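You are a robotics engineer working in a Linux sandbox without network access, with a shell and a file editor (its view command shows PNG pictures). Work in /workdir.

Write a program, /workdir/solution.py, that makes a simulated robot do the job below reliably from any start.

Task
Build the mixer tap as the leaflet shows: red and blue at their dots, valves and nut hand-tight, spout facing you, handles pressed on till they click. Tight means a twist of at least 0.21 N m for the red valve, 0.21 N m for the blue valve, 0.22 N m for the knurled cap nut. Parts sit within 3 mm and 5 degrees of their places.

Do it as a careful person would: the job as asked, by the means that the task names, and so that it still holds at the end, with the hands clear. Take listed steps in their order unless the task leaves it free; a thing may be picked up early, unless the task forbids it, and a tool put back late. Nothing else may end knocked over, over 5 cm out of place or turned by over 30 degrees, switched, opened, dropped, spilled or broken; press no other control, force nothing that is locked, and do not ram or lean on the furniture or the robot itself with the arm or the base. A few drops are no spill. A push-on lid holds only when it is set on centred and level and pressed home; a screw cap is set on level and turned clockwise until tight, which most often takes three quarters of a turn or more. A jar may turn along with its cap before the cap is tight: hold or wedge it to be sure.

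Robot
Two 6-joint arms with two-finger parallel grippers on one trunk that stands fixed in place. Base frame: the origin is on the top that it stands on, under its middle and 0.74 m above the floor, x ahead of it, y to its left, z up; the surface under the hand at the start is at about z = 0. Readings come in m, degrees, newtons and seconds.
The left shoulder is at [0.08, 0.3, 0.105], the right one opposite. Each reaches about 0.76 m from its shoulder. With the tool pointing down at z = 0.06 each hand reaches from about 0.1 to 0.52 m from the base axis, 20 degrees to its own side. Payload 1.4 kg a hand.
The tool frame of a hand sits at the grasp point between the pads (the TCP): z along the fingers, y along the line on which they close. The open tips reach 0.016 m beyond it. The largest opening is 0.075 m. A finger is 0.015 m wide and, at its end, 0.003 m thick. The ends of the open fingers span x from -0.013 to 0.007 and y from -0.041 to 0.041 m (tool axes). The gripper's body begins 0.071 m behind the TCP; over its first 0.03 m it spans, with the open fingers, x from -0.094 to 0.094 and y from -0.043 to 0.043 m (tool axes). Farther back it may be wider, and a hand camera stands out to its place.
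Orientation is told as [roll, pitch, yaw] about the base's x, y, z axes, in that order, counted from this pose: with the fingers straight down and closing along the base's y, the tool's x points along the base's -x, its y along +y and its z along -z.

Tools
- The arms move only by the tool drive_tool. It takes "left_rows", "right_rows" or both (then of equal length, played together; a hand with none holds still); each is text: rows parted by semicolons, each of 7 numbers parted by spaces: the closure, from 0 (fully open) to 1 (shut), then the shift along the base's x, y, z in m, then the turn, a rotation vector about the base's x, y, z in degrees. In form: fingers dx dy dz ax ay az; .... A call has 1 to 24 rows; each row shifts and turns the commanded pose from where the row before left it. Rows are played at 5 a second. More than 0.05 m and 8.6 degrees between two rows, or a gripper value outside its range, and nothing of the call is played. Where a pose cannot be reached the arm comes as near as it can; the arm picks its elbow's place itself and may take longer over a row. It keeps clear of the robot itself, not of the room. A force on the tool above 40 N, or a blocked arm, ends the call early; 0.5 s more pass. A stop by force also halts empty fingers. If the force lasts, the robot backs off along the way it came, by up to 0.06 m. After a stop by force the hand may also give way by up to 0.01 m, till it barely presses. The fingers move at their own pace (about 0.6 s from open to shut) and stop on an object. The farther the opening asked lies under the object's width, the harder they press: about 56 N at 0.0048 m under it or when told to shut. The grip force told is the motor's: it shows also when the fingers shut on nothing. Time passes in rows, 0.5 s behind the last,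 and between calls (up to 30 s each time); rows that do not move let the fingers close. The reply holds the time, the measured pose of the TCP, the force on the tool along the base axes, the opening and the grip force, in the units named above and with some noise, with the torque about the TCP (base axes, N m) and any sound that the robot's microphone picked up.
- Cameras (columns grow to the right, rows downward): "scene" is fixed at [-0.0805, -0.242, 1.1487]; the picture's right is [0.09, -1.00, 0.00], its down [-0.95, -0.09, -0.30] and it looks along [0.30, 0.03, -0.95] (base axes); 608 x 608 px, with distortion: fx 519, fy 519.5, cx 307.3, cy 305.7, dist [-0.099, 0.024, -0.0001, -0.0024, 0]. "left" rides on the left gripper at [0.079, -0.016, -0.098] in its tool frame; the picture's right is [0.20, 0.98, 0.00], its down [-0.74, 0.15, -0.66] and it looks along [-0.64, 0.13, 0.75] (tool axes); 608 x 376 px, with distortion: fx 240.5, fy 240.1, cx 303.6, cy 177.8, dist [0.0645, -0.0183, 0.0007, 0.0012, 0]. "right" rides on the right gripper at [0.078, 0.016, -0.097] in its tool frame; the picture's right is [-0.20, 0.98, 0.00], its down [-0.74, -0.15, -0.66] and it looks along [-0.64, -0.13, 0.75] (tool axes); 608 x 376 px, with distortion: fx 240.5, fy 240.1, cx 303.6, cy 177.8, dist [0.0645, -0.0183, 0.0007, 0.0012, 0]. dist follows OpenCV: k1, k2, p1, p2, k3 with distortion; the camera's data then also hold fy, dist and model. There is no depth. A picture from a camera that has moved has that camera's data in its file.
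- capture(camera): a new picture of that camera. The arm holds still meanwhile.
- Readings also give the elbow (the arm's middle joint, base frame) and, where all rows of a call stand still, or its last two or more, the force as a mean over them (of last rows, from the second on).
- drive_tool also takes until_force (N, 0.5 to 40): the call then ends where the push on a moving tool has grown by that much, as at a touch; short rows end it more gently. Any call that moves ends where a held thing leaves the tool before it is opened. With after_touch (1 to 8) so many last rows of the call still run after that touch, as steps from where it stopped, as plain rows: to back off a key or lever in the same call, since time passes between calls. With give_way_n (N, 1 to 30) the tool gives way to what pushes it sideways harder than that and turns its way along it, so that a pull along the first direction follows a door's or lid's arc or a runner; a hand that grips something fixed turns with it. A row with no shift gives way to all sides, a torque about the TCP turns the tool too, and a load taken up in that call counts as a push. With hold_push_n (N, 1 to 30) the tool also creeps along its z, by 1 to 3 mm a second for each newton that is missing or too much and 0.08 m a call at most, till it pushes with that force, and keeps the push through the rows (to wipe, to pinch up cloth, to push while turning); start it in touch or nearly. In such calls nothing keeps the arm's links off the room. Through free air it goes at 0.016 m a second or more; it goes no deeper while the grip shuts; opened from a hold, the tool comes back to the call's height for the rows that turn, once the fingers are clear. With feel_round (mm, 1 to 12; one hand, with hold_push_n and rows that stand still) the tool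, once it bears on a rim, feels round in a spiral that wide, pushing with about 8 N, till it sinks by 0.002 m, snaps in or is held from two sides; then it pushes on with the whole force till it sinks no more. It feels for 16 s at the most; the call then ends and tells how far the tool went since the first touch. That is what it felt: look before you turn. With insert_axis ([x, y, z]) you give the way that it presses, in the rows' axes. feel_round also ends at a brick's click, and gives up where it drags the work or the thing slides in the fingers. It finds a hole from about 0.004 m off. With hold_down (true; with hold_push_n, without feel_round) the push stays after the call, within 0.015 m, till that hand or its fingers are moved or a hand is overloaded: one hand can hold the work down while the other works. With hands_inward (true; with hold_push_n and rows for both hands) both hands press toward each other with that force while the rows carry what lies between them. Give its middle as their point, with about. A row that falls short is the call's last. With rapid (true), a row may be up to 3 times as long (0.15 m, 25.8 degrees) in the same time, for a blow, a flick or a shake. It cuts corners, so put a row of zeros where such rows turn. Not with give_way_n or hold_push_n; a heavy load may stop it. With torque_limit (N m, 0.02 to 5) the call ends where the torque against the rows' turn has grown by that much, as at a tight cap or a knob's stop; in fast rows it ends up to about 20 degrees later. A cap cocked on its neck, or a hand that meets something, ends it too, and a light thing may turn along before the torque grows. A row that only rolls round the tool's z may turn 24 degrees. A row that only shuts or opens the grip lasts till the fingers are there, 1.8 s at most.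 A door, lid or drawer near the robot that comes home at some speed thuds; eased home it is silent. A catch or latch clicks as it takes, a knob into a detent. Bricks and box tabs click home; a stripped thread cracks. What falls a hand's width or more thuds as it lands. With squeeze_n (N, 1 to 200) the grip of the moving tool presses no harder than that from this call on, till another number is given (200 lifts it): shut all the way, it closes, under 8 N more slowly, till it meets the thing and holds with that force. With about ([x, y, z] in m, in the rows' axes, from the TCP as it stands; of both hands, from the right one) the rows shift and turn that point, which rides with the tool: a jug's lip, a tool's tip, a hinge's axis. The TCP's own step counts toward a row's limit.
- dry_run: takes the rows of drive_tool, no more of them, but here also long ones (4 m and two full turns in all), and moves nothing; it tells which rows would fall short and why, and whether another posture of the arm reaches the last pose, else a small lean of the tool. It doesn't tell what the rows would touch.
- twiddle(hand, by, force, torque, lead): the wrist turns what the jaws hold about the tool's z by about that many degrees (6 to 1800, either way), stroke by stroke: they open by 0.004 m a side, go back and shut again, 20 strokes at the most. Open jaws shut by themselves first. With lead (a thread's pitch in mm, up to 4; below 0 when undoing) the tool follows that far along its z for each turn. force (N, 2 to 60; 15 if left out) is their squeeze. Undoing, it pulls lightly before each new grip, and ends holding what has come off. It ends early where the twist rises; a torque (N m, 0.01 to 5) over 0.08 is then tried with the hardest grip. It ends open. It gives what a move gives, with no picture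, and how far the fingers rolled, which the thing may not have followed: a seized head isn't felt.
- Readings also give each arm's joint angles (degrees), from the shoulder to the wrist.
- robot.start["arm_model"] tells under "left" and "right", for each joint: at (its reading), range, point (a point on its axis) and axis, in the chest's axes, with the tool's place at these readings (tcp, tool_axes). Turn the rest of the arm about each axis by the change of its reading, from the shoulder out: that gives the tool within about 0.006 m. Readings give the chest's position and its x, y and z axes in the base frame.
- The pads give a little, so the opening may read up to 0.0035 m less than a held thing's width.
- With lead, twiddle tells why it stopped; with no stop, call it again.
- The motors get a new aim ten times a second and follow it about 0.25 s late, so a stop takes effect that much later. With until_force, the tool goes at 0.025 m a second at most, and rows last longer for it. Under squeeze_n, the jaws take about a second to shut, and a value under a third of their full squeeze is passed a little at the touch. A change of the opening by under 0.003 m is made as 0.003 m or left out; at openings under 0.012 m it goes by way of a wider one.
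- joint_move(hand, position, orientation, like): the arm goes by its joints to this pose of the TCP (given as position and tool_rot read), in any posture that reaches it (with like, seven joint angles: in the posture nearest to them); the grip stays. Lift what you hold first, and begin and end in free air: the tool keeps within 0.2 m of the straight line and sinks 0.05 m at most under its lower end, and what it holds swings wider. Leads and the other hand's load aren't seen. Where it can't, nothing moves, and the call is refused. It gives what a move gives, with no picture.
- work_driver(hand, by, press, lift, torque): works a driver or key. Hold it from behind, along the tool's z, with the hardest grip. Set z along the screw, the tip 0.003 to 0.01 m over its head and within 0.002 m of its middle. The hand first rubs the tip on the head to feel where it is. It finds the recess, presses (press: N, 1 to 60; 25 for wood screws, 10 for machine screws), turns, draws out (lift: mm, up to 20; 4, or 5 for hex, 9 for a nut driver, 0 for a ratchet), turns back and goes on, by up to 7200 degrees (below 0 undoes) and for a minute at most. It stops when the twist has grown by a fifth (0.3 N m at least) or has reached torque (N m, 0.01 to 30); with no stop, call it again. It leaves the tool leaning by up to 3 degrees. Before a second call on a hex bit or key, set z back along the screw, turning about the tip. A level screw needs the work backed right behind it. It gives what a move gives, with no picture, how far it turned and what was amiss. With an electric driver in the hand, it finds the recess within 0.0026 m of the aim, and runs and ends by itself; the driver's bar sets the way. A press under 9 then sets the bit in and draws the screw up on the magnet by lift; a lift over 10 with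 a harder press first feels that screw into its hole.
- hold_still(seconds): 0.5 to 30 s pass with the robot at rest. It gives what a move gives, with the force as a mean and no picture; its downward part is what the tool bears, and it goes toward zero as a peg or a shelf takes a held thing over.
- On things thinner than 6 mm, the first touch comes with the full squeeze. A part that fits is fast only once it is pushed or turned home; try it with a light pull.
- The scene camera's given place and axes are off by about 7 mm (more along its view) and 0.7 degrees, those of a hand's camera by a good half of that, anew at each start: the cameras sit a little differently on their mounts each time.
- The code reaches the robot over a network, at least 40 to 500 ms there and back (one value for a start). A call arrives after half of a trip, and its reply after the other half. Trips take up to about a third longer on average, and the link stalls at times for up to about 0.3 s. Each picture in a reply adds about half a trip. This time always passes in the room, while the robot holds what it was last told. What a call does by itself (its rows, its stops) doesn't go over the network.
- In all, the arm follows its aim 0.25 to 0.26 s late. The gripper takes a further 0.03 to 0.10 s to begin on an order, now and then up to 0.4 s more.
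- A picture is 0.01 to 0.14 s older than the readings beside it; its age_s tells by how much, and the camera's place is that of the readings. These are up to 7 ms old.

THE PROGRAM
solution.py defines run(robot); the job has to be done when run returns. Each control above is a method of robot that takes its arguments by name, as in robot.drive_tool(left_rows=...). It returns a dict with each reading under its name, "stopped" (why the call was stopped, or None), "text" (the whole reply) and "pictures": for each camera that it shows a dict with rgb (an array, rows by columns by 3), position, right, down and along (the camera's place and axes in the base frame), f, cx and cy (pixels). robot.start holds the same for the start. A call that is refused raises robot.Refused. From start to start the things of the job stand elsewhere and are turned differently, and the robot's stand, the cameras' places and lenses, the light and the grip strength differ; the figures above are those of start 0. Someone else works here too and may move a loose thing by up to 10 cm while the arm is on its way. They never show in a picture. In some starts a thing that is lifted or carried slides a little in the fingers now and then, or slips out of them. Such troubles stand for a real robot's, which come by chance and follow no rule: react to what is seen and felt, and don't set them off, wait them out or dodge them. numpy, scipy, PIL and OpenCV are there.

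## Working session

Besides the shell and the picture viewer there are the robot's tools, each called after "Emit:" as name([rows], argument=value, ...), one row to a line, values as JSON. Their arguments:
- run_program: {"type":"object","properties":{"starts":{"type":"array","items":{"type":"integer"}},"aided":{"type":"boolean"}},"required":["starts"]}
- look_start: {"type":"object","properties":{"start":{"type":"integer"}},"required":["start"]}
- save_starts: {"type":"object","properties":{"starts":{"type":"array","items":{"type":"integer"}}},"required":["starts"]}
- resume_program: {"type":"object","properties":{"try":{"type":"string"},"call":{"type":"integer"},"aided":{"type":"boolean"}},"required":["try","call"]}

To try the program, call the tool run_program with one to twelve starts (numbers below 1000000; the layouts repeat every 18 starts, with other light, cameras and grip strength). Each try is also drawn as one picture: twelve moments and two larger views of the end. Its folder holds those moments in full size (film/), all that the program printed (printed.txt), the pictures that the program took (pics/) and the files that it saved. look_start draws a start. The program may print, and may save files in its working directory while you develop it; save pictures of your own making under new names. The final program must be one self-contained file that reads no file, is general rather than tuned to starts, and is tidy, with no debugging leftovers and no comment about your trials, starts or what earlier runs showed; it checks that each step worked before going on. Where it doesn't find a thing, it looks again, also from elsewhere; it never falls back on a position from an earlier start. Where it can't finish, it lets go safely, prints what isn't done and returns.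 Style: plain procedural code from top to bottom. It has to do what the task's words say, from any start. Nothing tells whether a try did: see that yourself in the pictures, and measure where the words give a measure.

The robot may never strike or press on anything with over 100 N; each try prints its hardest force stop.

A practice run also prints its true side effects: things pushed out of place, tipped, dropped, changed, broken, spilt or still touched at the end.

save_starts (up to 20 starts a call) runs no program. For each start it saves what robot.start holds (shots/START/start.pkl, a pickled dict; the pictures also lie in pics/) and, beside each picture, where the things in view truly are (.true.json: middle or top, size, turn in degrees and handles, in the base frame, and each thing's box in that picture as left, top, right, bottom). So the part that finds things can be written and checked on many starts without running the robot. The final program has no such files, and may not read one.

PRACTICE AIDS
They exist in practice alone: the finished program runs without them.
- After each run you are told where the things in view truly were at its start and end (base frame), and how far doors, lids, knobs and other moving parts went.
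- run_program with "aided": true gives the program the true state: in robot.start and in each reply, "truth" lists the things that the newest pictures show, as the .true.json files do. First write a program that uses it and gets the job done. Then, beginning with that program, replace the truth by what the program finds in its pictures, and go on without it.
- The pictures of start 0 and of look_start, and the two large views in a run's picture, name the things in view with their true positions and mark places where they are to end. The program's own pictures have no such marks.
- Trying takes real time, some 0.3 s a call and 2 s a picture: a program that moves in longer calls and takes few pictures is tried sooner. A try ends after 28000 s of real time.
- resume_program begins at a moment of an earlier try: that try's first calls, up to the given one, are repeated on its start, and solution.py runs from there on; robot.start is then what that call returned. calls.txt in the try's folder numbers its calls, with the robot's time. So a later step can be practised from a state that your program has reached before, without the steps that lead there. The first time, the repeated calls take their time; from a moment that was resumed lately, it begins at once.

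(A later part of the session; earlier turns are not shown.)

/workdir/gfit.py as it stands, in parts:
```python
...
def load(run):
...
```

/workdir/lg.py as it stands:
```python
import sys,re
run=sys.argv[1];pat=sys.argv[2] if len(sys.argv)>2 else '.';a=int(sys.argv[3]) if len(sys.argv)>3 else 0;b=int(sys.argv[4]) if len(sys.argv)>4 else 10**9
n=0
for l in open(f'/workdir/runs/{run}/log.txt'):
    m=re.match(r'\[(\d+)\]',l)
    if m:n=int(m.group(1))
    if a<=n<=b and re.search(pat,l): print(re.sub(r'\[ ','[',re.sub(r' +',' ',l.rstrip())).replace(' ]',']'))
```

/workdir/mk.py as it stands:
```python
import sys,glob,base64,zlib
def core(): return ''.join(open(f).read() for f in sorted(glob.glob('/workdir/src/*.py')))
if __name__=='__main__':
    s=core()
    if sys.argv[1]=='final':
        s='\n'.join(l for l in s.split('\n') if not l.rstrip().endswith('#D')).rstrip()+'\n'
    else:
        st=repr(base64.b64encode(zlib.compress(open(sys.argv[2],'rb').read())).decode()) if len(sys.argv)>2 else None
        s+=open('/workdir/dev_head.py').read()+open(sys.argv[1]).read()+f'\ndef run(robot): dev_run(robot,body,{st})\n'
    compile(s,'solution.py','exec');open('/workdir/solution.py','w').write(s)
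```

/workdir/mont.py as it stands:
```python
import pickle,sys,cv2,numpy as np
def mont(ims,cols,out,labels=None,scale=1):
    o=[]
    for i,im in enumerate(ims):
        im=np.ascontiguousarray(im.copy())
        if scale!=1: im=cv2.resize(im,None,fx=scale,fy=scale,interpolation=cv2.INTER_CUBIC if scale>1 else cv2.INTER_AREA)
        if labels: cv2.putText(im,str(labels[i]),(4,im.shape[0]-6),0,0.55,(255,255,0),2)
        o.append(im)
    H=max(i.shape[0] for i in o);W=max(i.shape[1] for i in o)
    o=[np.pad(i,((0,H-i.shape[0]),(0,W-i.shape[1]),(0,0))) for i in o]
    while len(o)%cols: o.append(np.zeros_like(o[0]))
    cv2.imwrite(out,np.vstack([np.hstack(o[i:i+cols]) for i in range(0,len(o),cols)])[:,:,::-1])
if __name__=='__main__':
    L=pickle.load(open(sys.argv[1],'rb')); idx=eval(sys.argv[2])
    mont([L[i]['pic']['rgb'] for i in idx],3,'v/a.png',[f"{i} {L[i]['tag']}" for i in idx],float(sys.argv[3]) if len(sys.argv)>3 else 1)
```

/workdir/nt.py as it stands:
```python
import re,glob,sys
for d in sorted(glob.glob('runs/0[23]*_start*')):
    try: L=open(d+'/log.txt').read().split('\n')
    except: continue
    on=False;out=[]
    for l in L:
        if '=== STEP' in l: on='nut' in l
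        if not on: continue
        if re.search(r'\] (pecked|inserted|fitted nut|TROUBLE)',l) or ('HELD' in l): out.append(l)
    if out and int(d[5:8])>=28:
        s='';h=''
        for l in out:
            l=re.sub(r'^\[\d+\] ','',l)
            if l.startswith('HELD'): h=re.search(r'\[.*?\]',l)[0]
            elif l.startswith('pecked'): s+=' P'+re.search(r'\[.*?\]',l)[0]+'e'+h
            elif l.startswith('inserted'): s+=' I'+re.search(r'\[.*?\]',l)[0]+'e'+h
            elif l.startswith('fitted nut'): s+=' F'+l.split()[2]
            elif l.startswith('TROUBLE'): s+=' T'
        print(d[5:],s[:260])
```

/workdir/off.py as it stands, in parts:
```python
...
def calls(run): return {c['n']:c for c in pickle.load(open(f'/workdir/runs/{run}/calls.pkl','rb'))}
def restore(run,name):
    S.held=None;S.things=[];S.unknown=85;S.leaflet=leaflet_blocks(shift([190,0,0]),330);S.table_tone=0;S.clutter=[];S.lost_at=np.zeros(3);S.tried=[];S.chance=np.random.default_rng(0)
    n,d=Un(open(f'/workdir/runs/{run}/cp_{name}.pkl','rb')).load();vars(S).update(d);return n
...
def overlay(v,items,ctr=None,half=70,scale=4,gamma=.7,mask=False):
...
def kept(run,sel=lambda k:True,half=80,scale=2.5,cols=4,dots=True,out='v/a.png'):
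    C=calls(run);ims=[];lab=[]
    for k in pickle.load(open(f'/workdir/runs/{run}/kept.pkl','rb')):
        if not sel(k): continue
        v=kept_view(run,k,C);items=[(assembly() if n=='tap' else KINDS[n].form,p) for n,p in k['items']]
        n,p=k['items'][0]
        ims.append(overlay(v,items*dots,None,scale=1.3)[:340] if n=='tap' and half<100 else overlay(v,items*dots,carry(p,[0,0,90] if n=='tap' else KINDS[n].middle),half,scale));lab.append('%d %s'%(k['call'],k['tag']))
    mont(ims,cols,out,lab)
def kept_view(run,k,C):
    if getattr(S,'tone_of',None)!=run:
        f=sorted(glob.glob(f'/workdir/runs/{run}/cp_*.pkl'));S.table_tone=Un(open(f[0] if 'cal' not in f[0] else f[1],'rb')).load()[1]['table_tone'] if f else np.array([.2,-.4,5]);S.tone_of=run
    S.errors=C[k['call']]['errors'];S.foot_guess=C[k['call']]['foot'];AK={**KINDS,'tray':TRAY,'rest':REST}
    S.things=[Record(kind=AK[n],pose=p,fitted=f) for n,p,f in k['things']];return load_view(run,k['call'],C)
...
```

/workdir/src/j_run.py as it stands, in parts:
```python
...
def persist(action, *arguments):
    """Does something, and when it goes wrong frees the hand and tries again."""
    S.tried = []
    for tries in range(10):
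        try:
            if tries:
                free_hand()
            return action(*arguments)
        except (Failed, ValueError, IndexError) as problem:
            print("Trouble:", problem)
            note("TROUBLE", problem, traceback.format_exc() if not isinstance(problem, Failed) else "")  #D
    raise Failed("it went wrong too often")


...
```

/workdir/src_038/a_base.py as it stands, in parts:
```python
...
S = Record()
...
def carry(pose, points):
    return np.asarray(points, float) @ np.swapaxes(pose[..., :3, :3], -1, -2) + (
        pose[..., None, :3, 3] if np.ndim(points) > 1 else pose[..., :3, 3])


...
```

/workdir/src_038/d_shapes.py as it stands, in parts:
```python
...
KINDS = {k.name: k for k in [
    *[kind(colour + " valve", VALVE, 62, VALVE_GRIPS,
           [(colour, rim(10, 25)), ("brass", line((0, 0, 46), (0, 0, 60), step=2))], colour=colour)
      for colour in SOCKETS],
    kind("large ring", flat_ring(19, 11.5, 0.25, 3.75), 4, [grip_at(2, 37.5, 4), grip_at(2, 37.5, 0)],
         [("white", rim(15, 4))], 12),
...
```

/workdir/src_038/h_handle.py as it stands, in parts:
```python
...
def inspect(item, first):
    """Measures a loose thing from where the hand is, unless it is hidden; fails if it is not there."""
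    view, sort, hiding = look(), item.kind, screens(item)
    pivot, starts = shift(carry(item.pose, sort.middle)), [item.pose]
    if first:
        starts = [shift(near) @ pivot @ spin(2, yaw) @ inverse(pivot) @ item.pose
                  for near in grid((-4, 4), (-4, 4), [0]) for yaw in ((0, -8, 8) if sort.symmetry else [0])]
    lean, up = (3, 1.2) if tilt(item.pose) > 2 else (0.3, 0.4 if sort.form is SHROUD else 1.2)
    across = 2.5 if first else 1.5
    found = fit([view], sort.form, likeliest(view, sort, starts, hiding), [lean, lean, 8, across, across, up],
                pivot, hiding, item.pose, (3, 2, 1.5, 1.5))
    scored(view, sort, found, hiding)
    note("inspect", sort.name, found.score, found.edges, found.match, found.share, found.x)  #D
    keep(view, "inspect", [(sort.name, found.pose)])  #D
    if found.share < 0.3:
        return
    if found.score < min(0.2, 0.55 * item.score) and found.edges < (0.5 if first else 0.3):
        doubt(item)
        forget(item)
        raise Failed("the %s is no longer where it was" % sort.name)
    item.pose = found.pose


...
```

```bash
cd /workdir; export OMP_NUM_THREADS=1 OPENBLAS_NUM_THREADS=1; python lg.py 040_start232 'HELD|felt|peck' 860 1113 | cut -c1-150; cat > x4.py <<'EOF'
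exec(open('off.py').read())
run=sys.argv[1];restore(sys.argv[3],'det');S.tone_of=run;K=[k for k in pickle.load(open(f'runs/{run}/kept.pkl','rb')) if k['call'] in eval(sys.argv[2]) and k['tag']!='tap'];C=calls(run)
ims=[]
for k in K:
    v=kept_view(run,k,C);name,P=k['items'][0];ims.append(overlay(v,[(KINDS[name].form,P,None)],carry(P,KINDS[name].middle),70,2.3))
mont(ims,5,'v/a.png',[str(k['call']) for k in K])
EOF
python x4.py 040_start232 'range(860,1090)' 038_start232
```

```text
[902] HELD est-true [-8.76 2.31 0.52] along ray -8.3 tilt 4.2 true 91
[905] HELD est-true [-6.75 1.57 0.07] along ray -6.3 tilt 1.7 true 86
[911] felt tip [3.31 8.29 6.57] 8.69 [-0.5, -0.1, 3.4]
[918] peck 0.0 0.0 [-0.88 -1.22 2.12]
[923] pecked [0.28 -1.08 -10.23] 2.66 [0.0, 0.6, 0.6]
[1013] HELD est-true [4.74 2.16 4.15] along ray 5.7 tilt 14.5 true 175
[1015] HELD est-true [5.6 -0.86 5.66] along ray 6.6 tilt 0.6 true 171
[1019] felt tip [-0.17 7.28 6.46] 9.29 [0.2, 0.3, 2.9]
[1024] peck 0.0 0.0 [0.11 0.05 3.12]
[1030] pecked [1.87 1.33 -8.76] 6.18 [0.6, -0.2, -0.6]
[1086] HELD est-true [2.45 0.9 -6.4] along ray 2.1 tilt 2.1 true 31
[1088] HELD est-true [4. 1.9 -6.09] along ray 3.9 tilt 0.3 true 31
[1095] felt tip [-2.18 6.32 -2.75] 9.39 [-2.7, -2.7, 3.7]
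[1101] peck 0.0 0.0 [-0.52 -0.36 1.81]
[1106] pecked [-0.85 0.1 -11.37] 0.84 [0.7, 0.4, 0.4]
030_start40  P[ 0.87  1.95 -2.55]e I[  0.27  -0.09 128.04]e F0.62
030_start41  P[ 0.43 -0.77 -1.21]e P[ 0.43 -0.99 -2.48]e I[ -0.65  -0.8  128.42]e F0.61
030_start42  P[-0.25 -0.3  -0.61]e P[ 0.83  0.14 -1.47]e P[ 0.97 -0.36 -0.75]e P[ 0.37  1.15 -2.03]e I[  0.82   0.95 127.24]e F0.61
030_start44  P[ 0.05  0.55 -1.89]e I[ -0.11  -0.34 128.42]e F0.54
030_start45  T T T T T T T T T T
030_start46  T P[ 1.26 -0.1  -2.47]e I[  0.85   0.26 127.44]e F0.58
030_start48  P[ 0.78 -0.25 -2.97]e I[  0.74   0.44 127.28]e F0.63
030_start49  P[ 1.76  0.47 -2.98]e I[  1.4    0.27 126.86]e F0.52
030_start54  P[ 0.53 -0.9  -2.06]e I[  0.54  -0.38 128.19]e F0.55
031_start56  P[ 0.35  0.89 -2.9 ]e I[  0.16   0.86 127.08]e F0.5
031_start58  P[ 1.36  0.44 -2.68]e I[ -0.05   0.09 127.64]e F0.54
031_start59  T P[ 0.58 -0.5  -2.2 ]e I[ -0.31  -0.36 127.99]e F0.57
031_start60  T P[ 1.34 -0.62 -2.22]e I[  1.01   0.07 127.6 ]e F0.61
031_start61  T P[ 0.95  0.15 -2.57]e I[  0.36  -0.2  127.82]e F0.64
031_start62  T P[ 0.6  -0.37 -2.12]e I[  0.49  -0.02 127.84]e F0.59
031_start64  T P[ 0.81  0.82 -3.07]e I[  1.01   0.57 127.65]e F0.54
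032_start54  T P[ 0.16 -0.64 -1.86]e I[  0.14  -0.39 128.35]e F0.56
032_start56  P[ 0.81 -0.25 -1.37]e P[-0.75  0.51 -0.68]e P[-0.7  -0.6  -1.34]e P[ 0.13  0.15 -0.75]e P[ 0.48  1.62 -3.14]e I[ -0.17   0.84 128.74]e F0.48
032_start57  T P[ 1.34 -1.28 -2.39]e I[  0.56  -0.41 127.96]e F0.54
032_start59  P[ 2.08 -0.39 -2.83]e I[  1.26  -0.31 127.53]e F0.64
032_start60  P[ 1.17  0.14 -2.54]e I[  1.05  -0.16 127.63]e F0.6
032_start63  P[ 0.33  0.85 -2.44]e I[  0.75  -0.27 127.55]e F0.63
036_start200  P[ 0.37  1.29 -0.14]e P[ 0.84  0.15 -1.77]e I[  0.37   0.82 127.14]e F0.55
036_start201  P[ 0.87  0.76 -2.57]e I[  0.62   0.53 127.57]e F0.61
036_start202  P[ 0.97  0.31 -2.36]e I[  0.34  -0.49 127.74]e F0.64
036_start203  P[ 1.55 -0.84 -3.  ]e I[  0.26  -0.9  127.41]e F0.57
036_start204  P[ 1.5   0.14 -3.03]e I[  0.92   0.07 127.43]e F0.56
036_start205  P[ 1.33  0.79 -2.78]e I[  0.56   0.28 127.76]e F0.69
036_start207  P[ 0.81  0.18 -2.38]e I[  0.16  -0.11 128.09]e F0.61
036_start210  P[ 1.56 -0.28 -2.99]e I[  1.1    0.32 126.76]e F0.53
036_start213  T P[ 0.01 -0.44  0.09]e P[-0.61  0.41  1.86]e P[-0.69  0.78  0.57]e P[-2.99  0.85  1.  ]e P[ 2.36 -0.3  -1.14]e P[-1.81  0.08  3.09]e P[ 1.14 -1.14 -2.77]e I[  1.06  -0.3  128.13]e F0.62
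036_start216  T T T T F0.0 F0.19 F0.11 T T T F0.0 F0.21 F0.11 T T T
036_start217  P[-1.31 -0.31 -0.12]e P[ 1.72 -0.46 -3.4 ]e I[  1.17  -0.46 126.95]e F0.43
038_start226  P[ 1.28 -0.08 -2.87]e I[  0.94   0.19 127.51]e F0.59
038_start227  P[ 0.9   2.02 -2.83]e I[  0.55   0.36 127.88]e F0.54
038_start229  P[ 1.99  0.83 -2.89]e I[  0.65  -0.04 127.09]e F0.45
038_start230  P[ 0.48 -0.98 -1.23]e P[-0.55  0.29  3.38]e P[ 0.7  -0.76 -1.77]e I[ -0.04  -0.69 127.88]e F0.49
038_start231  P[ 2.   -0.06 -3.42]e I[  1.02  -0.33 127.83]e F0.48
038_start232  P[-0.29 -0.77 -2.34]e I[  2.09  -1.73 127.65]e F0.37 T T T T T T T T T T
038_start233  P[ 0.29 -0.93 -2.1 ]e I[ -0.32  -0.19 128.01]e F0.48
038_start234  P[ 0.48 -0.51 -2.13]e I[ -0.    -0.32 128.26]e F0.52
038_start236  P[ 0.15 -0.61  0.15]e P[ 0.31  0.4  -4.1 ]e I[  0.17   1.32 125.04]e F0.49
038_start238  P[ 1.54  0.82 -2.42]e I[  1.11   0.11 127.49]e F0.6
038_start240  P[ 1.19  0.68 -2.11]e I[  1.07   0.05 127.59]e F0.55
038_start242  P[ 1.02  0.38 -2.65]e I[  0.68   0.41 127.65]e F0.62
039_start232  P[ 0.38  0.19 -3.76]e P[ 1.06  0.45 -3.82]e P[ 1.01  1.76 -4.72]e P[ 1.05  0.25 -4.45]e F0.6
```

View /workdir/v/a.png

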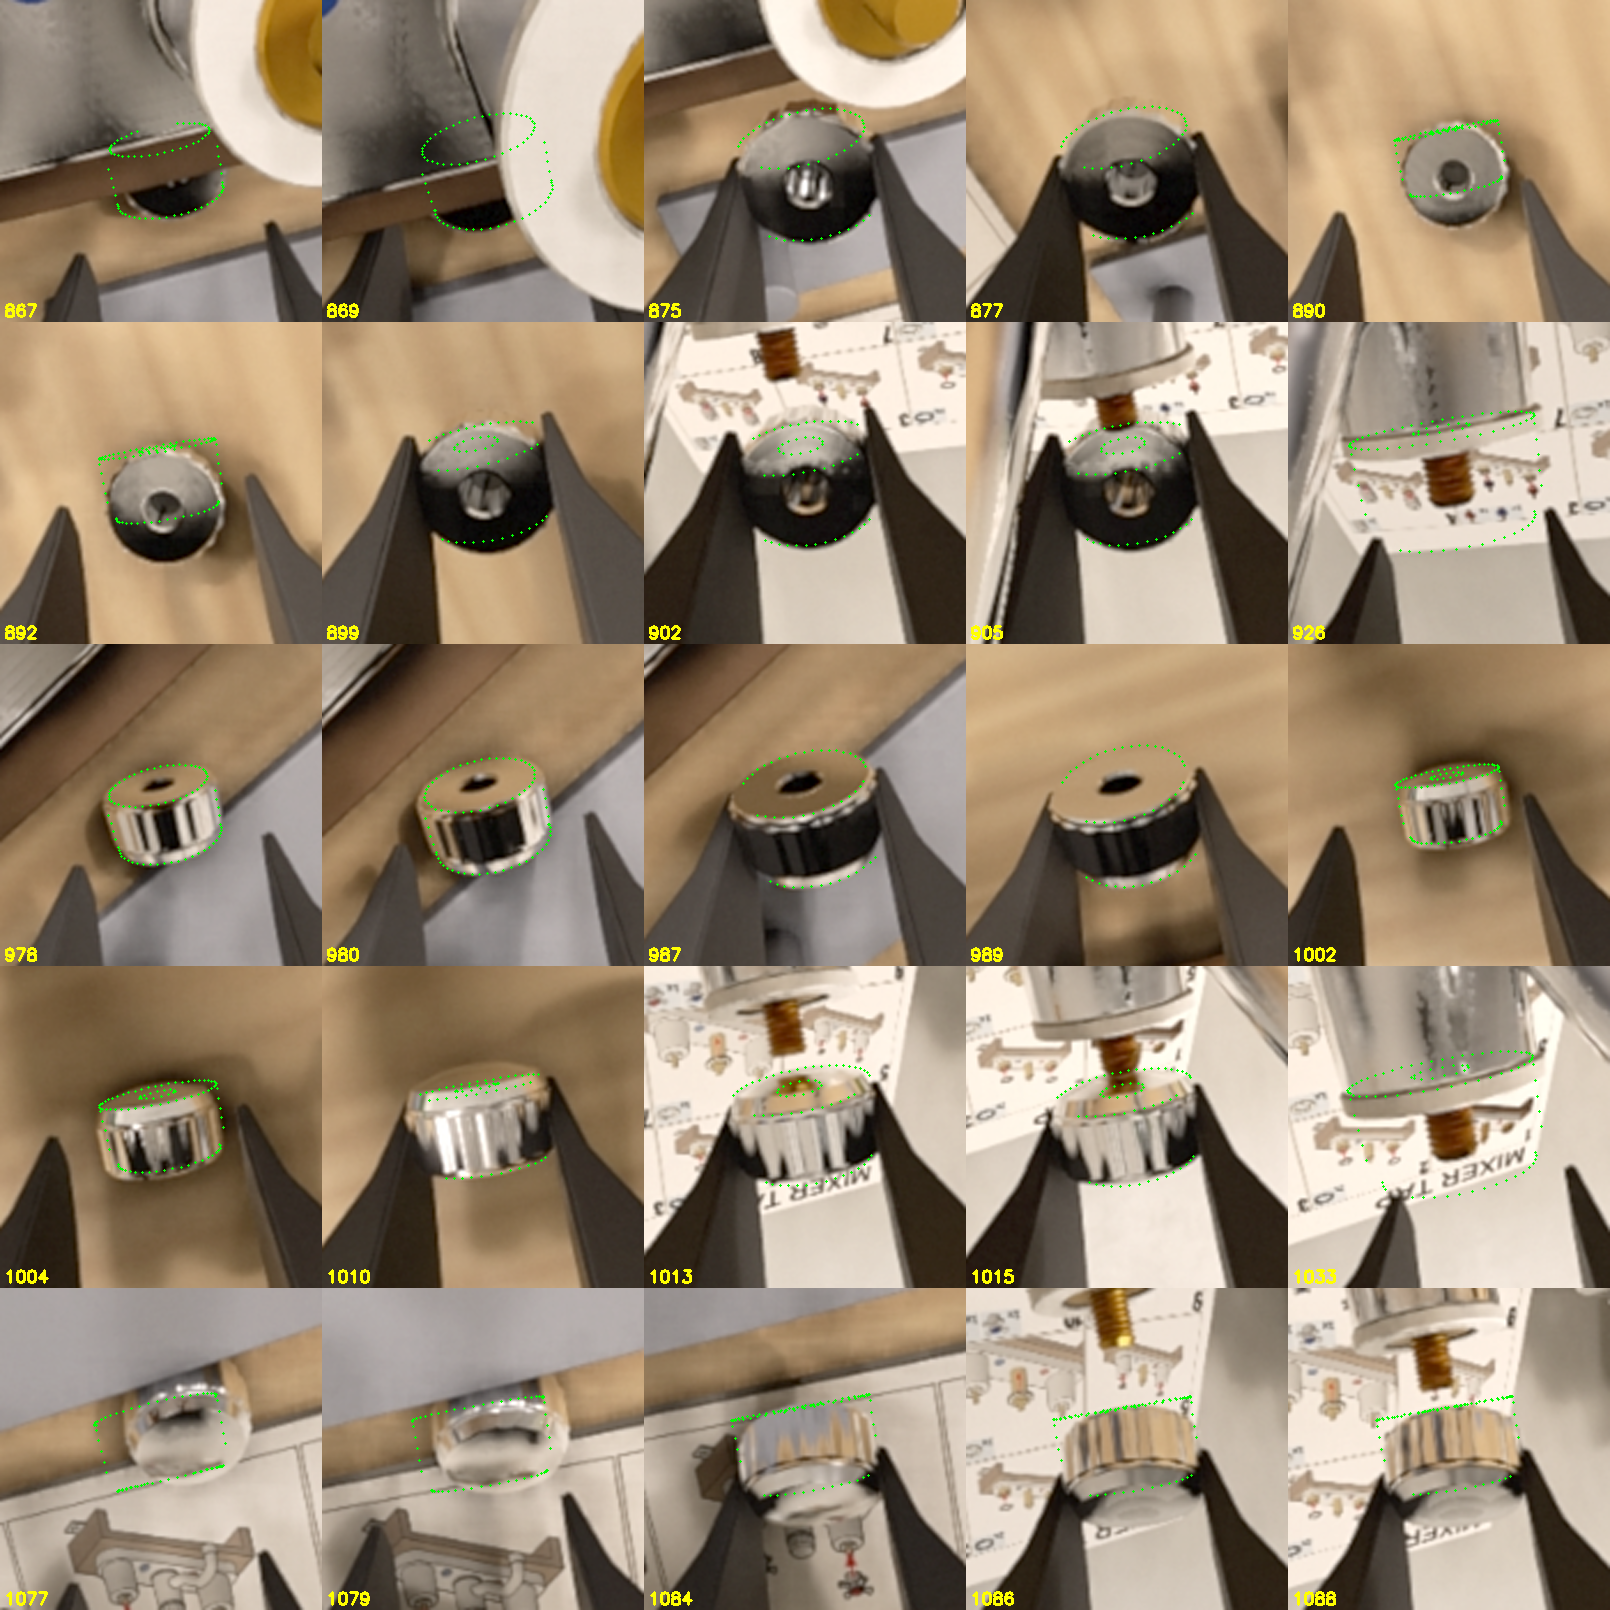

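```bash
cd /workdir; sed -i 's/^python nt.py.*//' /dev/null; mv nt.py nut_stats.py; rm -rf __pycache__/nt*; for d in runs/03[0-8]_start*; do t=$(grep -h "Trouble" $d/printed.txt | sed 's/Trouble: //; s/the //g; s/ in fingers//; s/is no longer where it was/GONE/; s/slipped out of fingers/SLIP/' | uniq -c | awk '{$1=($1>1?$1"x":"");print}' | tr '\n' ';'); echo "${d:5} $t" | cut -c1-200; done | grep -i "slip\|slid\|badly"; ls -d runs/03[0-8]_start* | wc -l
```

```text
030_start40  spout SLIP;
030_start45  nut SLIP; fingers did not get round red valve; fingers did not get round large ring;3x fingers did not shut on nut as they should; nut GONE;2x fingers did not shut on nut as they should; 
030_start46  blue valve GONE; fingers did not get round red valve;2x fingers did not get round large ring; nut SLIP;
030_start47  washer does not sit in its place; small ring slid; there is no place to put small ring down; small ring was not found; small ring does not sit in its place; small ring was not found; smal
035_start101 2x nut SLIP;
035_start104  red valve GONE; small ring SLIP;2x nut SLIP;
035_start107  small ring sits badly;
035_start109  small ring sits badly;
036_start200  spout sits badly; arm was stopped on its way;
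036_start202  small ring sits badly; arm was stopped on its way;
036_start206  small ring SLIP; small ring slid; small ring was not found; small ring does not sit in its place; small ring was not found; small ring does not sit in its place; small ring was not found
036_start213  red valve was not gripped; nut sits badly;
038_start226  blue valve GONE; shroud can't be taken where it is; small ring sits badly;
038_start231  spout slid;2x hand met something;
038_start232  small ring sits badly;10x nut was not gripped;
65sed: couldn't edit /dev/null: not a regular file
```

```bash
cd /workdir; sed -n '1,/^def is_vacant/p' src/f_find.py; cat src/c_see.py
```

```text
# ---------------------------------------------------------------- finding the loose things

MAP_X, MAP_Y = np.arange(-360, 301, 2.0), np.arange(-350, 401, 2.0)
PLACES = grid(MAP_X[::2], MAP_Y[::2], [20])
OTHER_KIT = 337  # the y beyond which things belong to the kit next to this one
NEAR = shift(grid(*[np.arange(-4.5, 4.6, 1.5)] * 2, [0]))


def tones(rgb):
    """Redness, blueness and brightness on a log scale, counted from the table's."""
    r, g, b = np.moveaxis(np.log(rgb + np.float32(6)), -1, 0)
    return np.stack([r - g, b - g, g], axis=-1) - S.table_tone


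def has_colour(rgb, colour):
    red, blue, light = np.moveaxis(tones(rgb), -1, 0)
    plain = blue - red > 0.27
    return {"plain": plain, "grey": (blue - red > 0.36) & (light < 0.3) & (light > -0.7) & (blue > 0.2),
            "white": plain & (light > 0.1), "black": (light < -0.55) & (blue > -0.25),
            "red": (red > 0.3) & (blue > -0.05), "blue": (blue > 0.55) & (red < -0.3),
            "brass": (blue < -0.2) | (light > 0.4)}[colour]


def uncovered(view, solids):
    """The free part of a picture without what these cylinders cover."""
    free = view.free.copy()
    circle = rim(1, 0)[:, :2]
    for solid in solids:
        across = circle @ np.linalg.svd((solid[3:6] - solid[:3])[None])[2][1:] * (solid[6] + 2)
        local = carry(inverse(view.eye), np.r_[solid[:3] + across, solid[3:6] + across])
        if local[:, 2].max() > 20:
            cv2.fillConvexPoly(free, cv2.convexHull(pixels(view, local).clip(-3000, 3000).astype(np.int32)), 0)
    return free


def table_map(views):
    """The table from above: at each place the middle one of the colours that the pictures show there."""
    places = grid(MAP_X, MAP_Y, [8])
    layers = np.full((len(views), len(places), 3), np.inf, np.float32)
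    for layer, view in zip(layers, views):
        uv = project(view, places)
        seen = sample(uncovered(view, TAP_SOLIDS), uv, cv2.INTER_NEAREST) > 0
        seen &= length(places - origin(view.eye)) < 430
        layer[seen] = sample(view.rgb, uv[seen])
    count = np.isfinite(layers[..., 0]).sum(0)
    layers.sort(axis=0)
    middle = np.nan_to_num(layers[np.maximum(count - 1, 0) // 2, np.arange(len(places))], posinf=0)
    return middle.reshape(len(MAP_X), len(MAP_Y), 3), (count > 0).reshape(len(MAP_X), len(MAP_Y))


def find_slab(evidence, half, yaws, border=(8, 8, 8)):
    """The pose of the rectangle that is most marked on the map inside and least along its border."""
    reach = int(max(half) / 2) + 12
    offsets = grid(*[np.arange(-reach, reach + 1) * 2.0] * 2, [0])
    best, best_score = None, 0.0
    for yaw in yaws:
        x, y, _ = carry(spin(2, -yaw), offsets).T
        inside = (abs(x) < half[0]) & (abs(y) < half[1])
        around = (x > -half[0] - border[0]) & (x < half[0] + border[1]) & (abs(y) < half[1] + border[2]) & ~inside
        kernel = (inside / inside.sum() - around / around.sum()).reshape(2 * reach + 1, -1)
        scores = cv2.filter2D(evidence.astype(np.float32), -1, kernel, borderType=cv2.BORDER_CONSTANT)
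        i, j = np.unravel_index(scores.argmax(), scores.shape)
        if scores[i, j] > best_score:
            best, best_score = shift([MAP_X[i], MAP_Y[j], 0]) @ spin(2, yaw), scores[i, j]
    note("slab", half, best_score, numbers(best))  #D
    return best if best_score > 0.4 else None


def circle_seeds(view, free, radii, height):
    """Where level circles of these radii and this height may lie, by the votes of the picture's edges."""
    field = edge_map(view)
    strength = length(field) * free
    rows, columns = np.nonzero(strength > 0.25)
    angle = np.arctan2(field[rows, columns, 1], field[rows, columns, 0]) / 2
    uv = np.c_[columns, rows]
    if len(uv) == 0:
        return np.zeros((0, 3))
    points = on_level(view, uv, height)
    along = on_level(view, uv + np.c_[-np.sin(angle), np.cos(angle)], height) - points
    weights = strength[rows, columns] * np.minimum(length(along), 3) * (length(points - origin(view.eye)) < 400)
    normal = np.cross(unit(along), UP)
    votes = sum(np.histogram2d(*(points + way * r * normal)[:, :2].T, (MAP_X, MAP_Y), weights=weights)[0]
                for r in radii for way in (1, -1))
    votes = cv2.GaussianBlur(votes, (0, 0), 0.7)
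    peaks = np.argwhere((votes == cv2.dilate(votes, np.ones((7, 7)))) & (votes > 0.12 * sum(radii)))
    peaks = peaks[np.argsort(-votes[tuple(peaks.T)])[:60]]
    return np.c_[MAP_X[peaks[:, 0]] + 1, MAP_Y[peaks[:, 1]] + 1, np.full(len(peaks), height)]


def colour_seeds(view, free, colour, height, smallest, largest):
    mask = has_colour(cv2.GaussianBlur(view.rgb, (0, 0), 0.8), colour) & (free > 0)
    points = [(on_level(view, uv, height)[0], uv, area) for uv, area in zip(*blobs(mask))]
    return [point for point, uv, area in points if smallest < patch_radius(view, uv, area, point) < largest]


def paint_share(view, sort, pose):
    """How much of a thing's marked points shows the colours that it should."""
    shares = []
    for colour, points in sort.paint:
        uv = project(view, carry(pose, points))
        uv = uv[is_free(view, uv)]
        shares.append(has_colour(sample(view.rgb, uv), colour).mean() if len(uv) else 0.7)
    return np.mean(shares)


def peg_seats():
    return [carry(tray.pose, [x, y, PEG_SEAT]) for tray in known("tray") for x, y, _ in PEGS]


def grounded(sort, pose):
    """A standing part, whose outline tells little of its distance, set on what it stands on."""
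    if tilt(pose) > 11:
        return pose
    for seat in peg_seats() * (sort.height < 6):
        if length(origin(pose) - seat) < 11:
            return shift(seat)
    level = min(sort.supports, key=lambda support: abs(support - pose[2, 3]))
    if pose[2, 3] < level + min(sort.height, 8):
        return shift([pose[0, 3], pose[1, 3], level]) @ spin(2, yaw_of(pose))
    return pose


def likeliest(view, sort, poses, hiding):
    return max((best_pose(view, sort.form, NEAR @ pose, hiding) for pose in poses), key=lambda best: best[1])[0]


def judge(view, sort, poses, hiding):
    """Fits a thing at the best of some poses and scores how well the picture bears it out."""
    pose = likeliest(view, sort, poses, hiding)
    lean, up = (0.2, 0.15) if sort.falls and tilt(pose) < 12 else (3, 2)
    found = fit([view], sort.form, pose, [lean, lean, 8, 4, 4, up], shift(carry(pose, sort.middle)), hiding,
                reaches=(3, 2, 1.5, 1.5))
    return scored(view, sort, found, hiding)


def scored(view, sort, found, hiding):
    """Adds to a fit how much of the thing shows, and how well its edges and its colours agree with the picture."""
    points, ways = seen_outline(view, sort.form, found.pose, hiding)
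    found.share = len(points) / max(len(outline(sort.form, origin(inverse(found.pose) @ view.eye))[0]), 1)
    found.edges = found.evidence = 0.0
    if len(points) > 7:
        scores, uv = edge_scores(view, points, ways), project(view, points)
        crowding = np.exp(-0.02 * length(uv[:, None] - uv) ** 2).sum(1)
        found.edges, found.evidence = scores.mean(), np.sum((scores - 0.15) / crowding)
    paint = 0.7 if sort.falls and tilt(found.pose) > 40 else paint_share(view, sort, found.pose)
    found.score = found.edges * min(0.25 + paint, 1)
    return found


def lying(point, level, yaws):
    """Poses of a part on its side with this level of its axis at the point."""
    return shift(point) @ spin(2, yaws) @ spin(1, 90) @ shift([0, 0, -level])


def supports(point):
    """The heights at which a thing could rest at this place."""
    inside = MAP_X[0] < point[0] < MAP_X[-1] and MAP_Y[0] < point[1] < OTHER_KIT
    if not inside or distances(point, S.leaflet + [pillar(origin(arm_foot(S.errors)), 70, 900)]).min() < 0:
        return []
    levels = [0]
    for item in S.things:
        if item.kind.name in SLABS:
            outside = (abs(carry(inverse(item.pose), point)[:2]) - SLABS[item.kind.name]).max()
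            if outside < 6:
                levels = levels[:int(outside > -12)] + [item.kind.height]
    return levels


def guesses(view, free, sort):
    """Groups of poses, one group for each place in the picture where such a thing may be."""
    groups = []
    for support in sort.supports:
        if sort.name.endswith("valve"):
            found = [lying(point, 25, np.arange(0, 360, 12))
                     for point in colour_seeds(view, free, sort.colour, support + 15.3, 9, 30)]
            found += [[shift(point - 25 * UP)] for point in colour_seeds(view, free, sort.colour, support + 25, 9, 30)]
        elif sort.name.endswith("handle"):
            found = [shift(point - 28 * UP) @ spin(2, np.arange(0, 90, 8))
                     for point in colour_seeds(view, free, sort.colour, support + 28, 4, 12)]
        else:
            found = [shift(point - sort.top * UP) @ spin(2, np.arange(0, 360, 7 if sort.symmetry else 360))
                     for point in circle_seeds(view, free, sort.radii, support + sort.top)]
        groups += [poses for poses in found if support in supports(carry(poses[0], sort.middle))][:4]
    return groups + [[shift(seat)] for seat in peg_seats() if sort.height < 6 and is_free(view, project(view, seat))]


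def nearest_views(views, point):
    showing = [view for view in views if is_free(view, project(view, point))]
    return sorted(showing, key=lambda view: length(origin(view.eye) - point))[:8]


def polished(views, sort, pose, hiding):
    """The pose near this one that fits all pictures at once, for a fallen thing that may lean on something."""
    views = nearest_views(views, carry(pose, sort.middle))
    noise = np.random.default_rng(0).normal(size=(1201, 6))
    noise[600] = 0
    for turn_by, shift_by, blur in ((12, 5, 2.5), (10, 3, 2), (6, 2, 1.5), (4, 1.2, 1.2), (2, 0.7, 1), (1, 0.4, 1)):
        pivot = shift(carry(pose, balls_of(sort)[:, :3].mean(0)))
        poses = pivot @ motion(noise * np.repeat([turn_by, shift_by], 3)) @ inverse(pivot) @ pose
        pose = poses[np.argmax(sum(pose_scores(blurred(view, blur), sort.form, poses, hiding) for view in views))]
    return pose


def agreement(views, sort, pose, hiding):
    """Fits a thing in all pictures that should show it; returns its mean pose and its mean score."""
    middle = carry(pose, sort.middle)
    finds = [(v, judge(v, sort, [pose], hiding)) for v in nearest_views(views, middle)]
    finds = [(found, found.share**2 * (150 / max(length(origin(v.eye) - middle), 150)) ** 2)
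             for v, found in finds if found.share > 0.4]
    if not finds:
        return pose, 0.0
    scores, weights = np.array([found.score for found, _ in finds]), np.array([weight for _, weight in finds])
    pivot = shift(middle)
    moves = numbers(inverse(pivot) @ np.array([found.pose for found, _ in finds]) @ inverse(pose) @ pivot)
    move = np.average(moves, axis=0, weights=weights * np.maximum(scores, 0.01) ** 4)
    return pivot @ motion(move) @ inverse(pivot) @ pose, scores @ weights / (weights.sum() + 0.05)


def standing_finds(views, sort, hiding):
    return [judge(view, sort, poses, hiding)
            for view in views for poses in guesses(view, uncovered(view, hiding), sort)]


def busy_map(views, hiding):
    """How many edges that no known thing explains the pictures show over each place on the table."""
    total, count = np.zeros(len(PLACES)), np.ones(len(PLACES))
    for view in views:
        free, uv = uncovered(view, hiding), project(view, PLACES)
        seen = (sample(free, uv, cv2.INTER_NEAREST) > 0) & (length(PLACES - origin(view.eye)) < 380)
        total += sample(cv2.GaussianBlur(length(edge_map(view)) * free, (0, 0), 4), uv) * seen
        count += seen
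    return cv2.GaussianBlur((total / count).reshape(len(MAP_X[::2]), -1), (0, 0), 2)


def busy_places(views, hiding):
    """The places where something unknown shows that was not there at first."""
    busy = busy_map(views, hiding) - 0.7 * S.first_busy
    peaks = np.flatnonzero((busy == cv2.dilate(busy, np.ones((11, 11)))) & (busy > 0.025))
    return [place for place in PLACES[peaks[np.argsort(-busy.ravel()[peaks])]] if supports(place)][:7]


def toppled_finds(views, sort, hiding):
    """Fits a part on its side or on its head round each place that shows something unknown."""
    finds = []
    for place in busy_places(views, hiding):
        showing = [v for v in views if is_free(v, project(v, place + 15 * NEAR[:, :3, 3] / 4.5)).all()
                   and not hidden(place[None], origin(v.eye), TAP_SOLIDS, -10)[0]]
        for view in sorted(showing, key=lambda v: length((origin(v.eye) - place) * [1, 1, 0.5]))[:2]:
            soft = blurred(view, 1.5)
            for slope, roll in sort.falls:
                fallen = lifted(laid(sort, slope, roll), max(supports(place)))
                reaches = abs(carry(fallen, balls_of(sort)[:, :3])[:, :2]).max(0) + 6
                offsets = shift(grid(*[np.arange(-reach, reach, 3) for reach in reaches], [0]))
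                tries = [best_pose(soft, sort.form, shift(place * [1, 1, 0]) @ spin(2, yaw) @ offsets @ fallen, hiding)
                         for yaw in np.arange(0, 360 if slope < 150 else 90, 7.5)]
                poses = [pose for pose, _ in sorted(tries, key=lambda t: -t[1])[:3]]
                if not sort.symmetry:
                    poses.append(poses[0] @ shift(sort.height * UP) @ spin(1, 180))
                finds += [judge(view, sort, [pose], hiding) for pose in poses]
    return finds


def candidates(views, sort, finder):
    """The poses at which the pictures may show a thing of this kind, with their scores, the likeliest first."""
    hiding = screens()
    finds = [found for found in finder(views, sort, hiding)
             if found.score > 0.15 and found.share > 0.45 and is_vacant(sort, found.pose)]
    poses, tip = [], sort.form.solids[-1, 3:6]
    for found in sorted(finds, key=lambda f: -f.score * min(f.share, 0.8)):
        if all(length(carry(found.pose, tip) - carry(pose, tip)) > 9 for pose in poses):
            poses.append(found.pose)
    return sorted((agreement(views, sort, pose, hiding) for pose in poses[:7]), key=lambda c: -c[1])


def find_furnishings(views):
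    """Finds the leaflet, the tray, the spout's rest and the near edge of the other kit on a map of the table."""
    picture, seen = table_map(views)
    S.table_tone = S.table_tone + np.median(tones(picture[seen]), axis=0)
    leaflet = find_slab(has_colour(picture, "white") & seen, (8, 215), np.arange(-20, 21), (10, 0, 12))
    if leaflet is not None:
        S.leaflet = leaflet_blocks(leaflet, 222)
    grey = has_colour(picture, "grey") & seen
    for sort in (TRAY, REST):
        yaw = sum(yaw_of(item.pose) for item in known(sort.name))
        pose = find_slab(grey, SLABS[sort.name], yaw + np.arange(-45, 46) * (2 if sort is REST else 1))
        if pose is not None:
            S.things = [item for item in S.things if item.kind is not sort] + [thing(sort, pose)]
            grey &= (distances(grid(MAP_X, MAP_Y, [0]), blocks_of(S.things[-1])[-1:]) > 8).reshape(grey.shape)
    other = cv2.morphologyEx((has_colour(picture, "plain") | ~seen).astype(np.uint8), cv2.MORPH_OPEN, np.ones((5, 5)))
    places = grid(MAP_X[::4], MAP_Y[::4], [0])[other[::4, ::4].ravel() > 0]
    places = places[(abs(places[:, 1] - 342) < 22) & (abs(places[:, 0]) < 200)]
    slabs = [b for item in S.things if item.kind.name in SLABS for b in blocks_of(item)]
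    S.clutter = [pillar(place, 5, 55) for place in places[distances(places, S.leaflet + slabs).min(1) > 14]]


def missing(sort):
    return sum(job.kind is sort for job in STEPS) - sum(item.kind is sort for item in S.things)


def is_vacant(sort, pose):
# ---------------------------------------------------------------- pictures

def make_view(picture, q, opening):
    rgb = np.ascontiguousarray(picture["rgb"], np.uint8)
    lens = np.array([[picture["f"], 0, picture["cx"]], [0, picture["fy"], picture["cy"]], [0, 0, 1]])
    view = Record(rgb=rgb, lens=lens, dist=np.array(picture["dist"], float), q=q, opening=opening,
                  image=cv2.GaussianBlur((rgb / np.float32(255)) ** 0.75 * 255, (0, 0), 0.5), edges=None)
    pose_view(view)
    return view


def pose_view(view):
    view.tool = true_tool(view.q)
    view.eye = view.tool @ true_mount(S.errors)
    view.free = finger_mask(view)


def pixels(view, local):
    """Where points, given in the camera's frame, show in the picture; far outside if behind it."""
    depth = np.maximum(local[..., 2], 1.0)
    x, y = local[..., 0] / depth, local[..., 1] / depth
    r2 = np.minimum(x * x + y * y, 3.0)
    k1, k2, p1, p2 = view.dist[:4]
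    gain = 1 + k1 * r2 + k2 * r2 * r2
    u = x * gain + 2 * p1 * x * y + p2 * (r2 + 2 * x * x)
    v = y * gain + p1 * (r2 + 2 * y * y) + 2 * p2 * x * y
    return np.stack([u, v], -1) * np.diag(view.lens)[:2] + view.lens[:2, 2]


def project(view, points):
    return pixels(view, carry(inverse(view.eye), points))


def rays(view, uv):
    flat = cv2.undistortPoints(np.asarray(uv, float).reshape(-1, 1, 2), view.lens, view.dist).reshape(-1, 2)
    return unit(np.c_[flat, np.ones(len(flat))] @ view.eye[:3, :3].T)


def on_level(view, uv, height):
    ray = rays(view, uv)
    return origin(view.eye) + ray * ((height - view.eye[2, 3]) / np.minimum(ray[:, 2:], -1e-3))


def sample(image, uv, how=cv2.INTER_LINEAR):
    flat = np.asarray(uv, np.float32).reshape(-1, 2)
    padded = np.resize(flat, (len(flat) // 1024 + 1, 1024, 2))
    values = cv2.remap(image, padded, None, how).reshape((-1,) + image.shape[2:])
    return values[:len(flat)].reshape(uv.shape[:-1] + image.shape[2:])


def is_free(view, uv):
    return sample(view.free, uv, cv2.INTER_NEAREST) > 0


def finger_points(opening, side, points):
    return np.array(points, float) * [1, side, 1] + [0, side * opening / 2, 0]


def finger_mask(view):
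    """Marks the part of the picture that the gripper leaves free."""
    free = np.zeros(view.rgb.shape[:2], np.uint8)
    free[3:262, 3:-3] = 1
    camera = inverse(view.eye) @ view.tool
    for side in (1, -1):
        back = finger_points(view.opening, side, FINGER_BACK)
        pad = finger_points(view.opening, side, FINGER_PAD)
        outline = pixels(view, carry(camera, np.r_[back[::-1], pad])).round().astype(np.int32)
        cv2.fillPoly(free, [outline], 0)
        cv2.polylines(free, [outline], True, 0, 5)
    return free


# ---------------------------------------------------------------- outlines of things

def rim(radius, height, centre=(0, 0), start=0, end=360):
    count = int(np.clip(radius * (end - start) / 130, 4 + (end - start) / 40, 48))
    angle = np.radians(start + (np.arange(count) + 0.5) * (end - start) / count)
    cos, sin = np.cos(angle), np.sin(angle)
    return np.c_[centre[0] + radius * cos, centre[1] + radius * sin, height + 0 * cos, -sin, cos, 0 * cos]


def line(*corners, step=4.0):
    pieces = []
    for a, b in zip(np.array(corners[:-1], float), np.array(corners[1:], float)):
        count = max(int(length(b - a) / step), 1)
        share = (np.arange(count)[:, None] + 0.5) / count
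        pieces.append(np.c_[a + share * (b - a), np.tile(unit(b - a), (count, 1))])
    return np.concatenate(pieces)


def bar(a, b, radius, bore=0.0):
    return [*a, *b, radius, bore]


def rod(radius, low, high, centre=(0, 0), bore=0.0):
    return bar((*centre, low), (*centre, high), radius, bore)


def shape(edges, rods=(), solids=(), soft=()):
    """Sharp edges, cylinders whose sides show, and cylinders that only hide what is behind them.

    Soft edges show only where they stand against the background.
    """
    sides = [np.c_[piece, np.full(len(piece), way * r[6])] for r in rods for way in (1, -1)
             for piece in [line(r[:3], r[3:6], step=2.5)]]
    edges = [np.c_[edge, np.full(len(edge), flag)] for flag, group in enumerate((edges, soft)) for edge in group]
    return Record(edges=np.concatenate(edges), sides=np.concatenate(sides + [np.zeros((0, 7))]),
                  solids=np.array(list(rods) + list(solids), float).reshape(-1, 8))


def moved_lines(lines, pose):
    return np.c_[carry(pose, lines[:, :3]), lines[:, 3:6] @ pose[:3, :3].T, lines[:, 6:]]


def moved_solids(solids, pose):
    return np.c_[carry(pose, solids[:, :3]), carry(pose, solids[:, 3:6]), solids[:, 6:]]


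def hidden(points, eye, solids, skin=0.3):
    """Which points lie behind one of the cylinders, as seen from the eye."""
    axis = unit(solids[:, 3:6] - solids[:, :3])
    height = length(solids[:, 3:6] - solids[:, :3])
    start = points[:, None] - solids[:, :3]
    way = (eye - points)[:, None]
    start_z, way_z = (start * axis).sum(2), (way * axis).sum(2) + 1e-9
    a = (way * way).sum(2) - way_z**2 + 1e-9
    b = (start * way).sum(2) - start_z * way_z
    c = (start * start).sum(2) - start_z**2
    square = b * b - a * (c - (solids[:, 6] - skin) ** 2)
    root = np.sqrt(np.maximum(square, 0))
    low, high = (skin - start_z) / way_z, (height - skin - start_z) / way_z
    enter = np.maximum(np.maximum((-b - root) / a, np.minimum(low, high)), 0)
    leave = np.minimum(np.minimum((-b + root) / a, np.maximum(low, high)), 1)
    widest = np.maximum((a * enter + 2 * b) * enter, (a * leave + 2 * b) * leave) + c
    return ((square > 0) & (leave > enter) & (widest >= (solids[:, 7] + skin) ** 2 * (solids[:, 7] > 0))).any(1)


def outline(form, eye):
    """The points and directions of a shape's edges that face an eye given in the shape's frame."""
    middle, axis, radius = form.sides[:, :3], form.sides[:, 3:6], form.sides[:, 6:]
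    toward = eye - middle
    toward -= axis * (toward * axis).sum(1, keepdims=True)
    near = np.minimum(abs(radius) / length(toward)[:, None], 0.99)
    side = abs(radius) * near * unit(toward) + radius * np.sqrt(1 - near**2) * np.cross(axis, unit(toward))
    points, ways = np.r_[form.edges[:, :3], middle + side], np.r_[form.edges[:, 3:6], axis]
    shown = ~hidden(points, eye, form.solids)
    soft = np.flatnonzero(form.edges[:, 6])
    shown[soft] &= ~hidden(points[soft], 2 * points[soft] - eye, form.solids)
    return points[shown], ways[shown]


def seen_outline(view, form, pose, screens):
    """The same in the world, without what the fingers or the screening cylinders hide."""
    points, ways = outline(form, origin(inverse(pose) @ view.eye))
    points, ways = carry(pose, points), ways @ pose[:3, :3].T
    shown = is_free(view, project(view, points))
    if screens is not None and len(screens):
        shown[shown] = ~hidden(points[shown], origin(view.eye), screens)
    return points[shown], ways[shown]


def normals(view, points, ways):
    uv = project(view, points)
    along = unit(project(view, points + 0.1 * ways) - uv)
    return uv, along[..., ::-1] * [1, -1]


def edge_map(view):
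    """Strength and doubled direction of the picture's edges, sharp and blurred."""
    if view.edges is None:
        gx, gy = (cv2.Sobel(view.image, cv2.CV_32F, *d, scale=1 / 8) for d in ((1, 0), (0, 1)))
        xx, yy, xy = (gx * gx).sum(2), (gy * gy).sum(2), (gx * gy).sum(2)
        field = np.dstack([xx - yy, 2 * xy]) / (xx + yy + 90)[..., None] * view.free[..., None]
        view.edges = field.astype(np.float32)
    return view.edges


def edge_scores(view, points, ways):
    """How well each point of an outline lies on an edge, from -1 to 1."""
    uv, n = normals(view, points, ways)
    field = sample(edge_map(view), uv)
    return field[..., 0] * (n[..., 0] ** 2 - n[..., 1] ** 2) + field[..., 1] * 2 * n[..., 0] * n[..., 1]


def pose_scores(view, form, poses, screens=None):
    """How well the picture's edges bear out each of some poses that lie near the middle one."""
    middle = poses[len(poses) // 2]
    points, ways = seen_outline(view, form, middle, screens)
    if len(points) < 8:
        return 1e-9 * (np.arange(len(poses)) == len(poses) // 2)
    stride = len(points) // 150 + 1
    moves = poses @ inverse(middle)
    ways = ways[::stride] @ np.swapaxes(moves[:, :3, :3], 1, 2)
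    return edge_scores(view, carry(moves, points[::stride]), ways).mean(1)


def best_pose(view, form, poses, screens=None):
    scores = pose_scores(view, form, poses, screens)
    return poses[scores.argmax()], scores.max()


def blurred(view, amount):
    return Record(**{**vars(view), "edges": cv2.GaussianBlur(edge_map(view), (0, 0), amount)})


def nearest_edges(view, uv, normal, reach):
    """The distance along each normal to the picture's edge, and that edge's weight."""
    steps = np.arange(-reach - 0.5, reach + 0.51, 0.25)
    profile = sample(view.image, uv[:, None] + steps[:, None] * normal[:, None], cv2.INTER_CUBIC)
    slope, steps = length(profile[:, 4:] - profile[:, :-4]), steps[2:-2]
    best = (slope * np.exp(-0.5 * (steps / reach) ** 2)).argmax(1)
    strength = slope[np.arange(len(best)), best]
    found = (best > 0) & (best < len(steps) - 1) & (strength > 7)
    return steps[best], found * np.minimum(strength / 22, 1)


def fit(views, form, pose, spread, pivot=None, screens=None, prior=None, reaches=(4, 3, 2.5, 2, 1.5, 1.5)):
    """Moves a pose until the shape's outline lies on the edges in the pictures.

    spread tells how far it may turn about and shift along the pivot's axes from the prior pose.
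    """
    prior = pose if prior is None else prior
    pivot = shift(origin(prior)) if pivot is None else pivot
    x = numbers(inverse(pivot) @ pose @ inverse(prior) @ pivot)
    stiffness = np.diag(1 / np.array(spread, float) ** 2)
    for reach in reaches:
        information, pull, matched, count = np.zeros((6, 6)), -stiffness @ x, 0.0, 0
        nudges = pivot @ motion(x + 0.01 * np.eye(6)) @ inverse(pivot @ motion(x))
        for view in views:
            points, ways = seen_outline(view, form, pose, screens)
            if len(points) < 4:
                continue
            uv, normal = normals(view, points, ways)
            gap, weight = nearest_edges(view, uv, normal, reach)
            slopes = ((project(view, carry(nudges, points)) - uv) * normal).sum(2) / 0.01
            matched += np.sum(weight * (abs(gap) < 0.8))
            count += len(points)
            weight = weight / (1 + (3 * gap / reach) ** 2) / 0.6
            information += (slopes * weight) @ slopes.T
            pull += slopes @ (weight * gap)
        x = x + np.linalg.solve(information + stiffness, pull)
        pose = pivot @ motion(x) @ inverse(pivot) @ prior
    return Record(pose=pose, x=x, information=information, match=matched / max(count, 1), count=count)
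```

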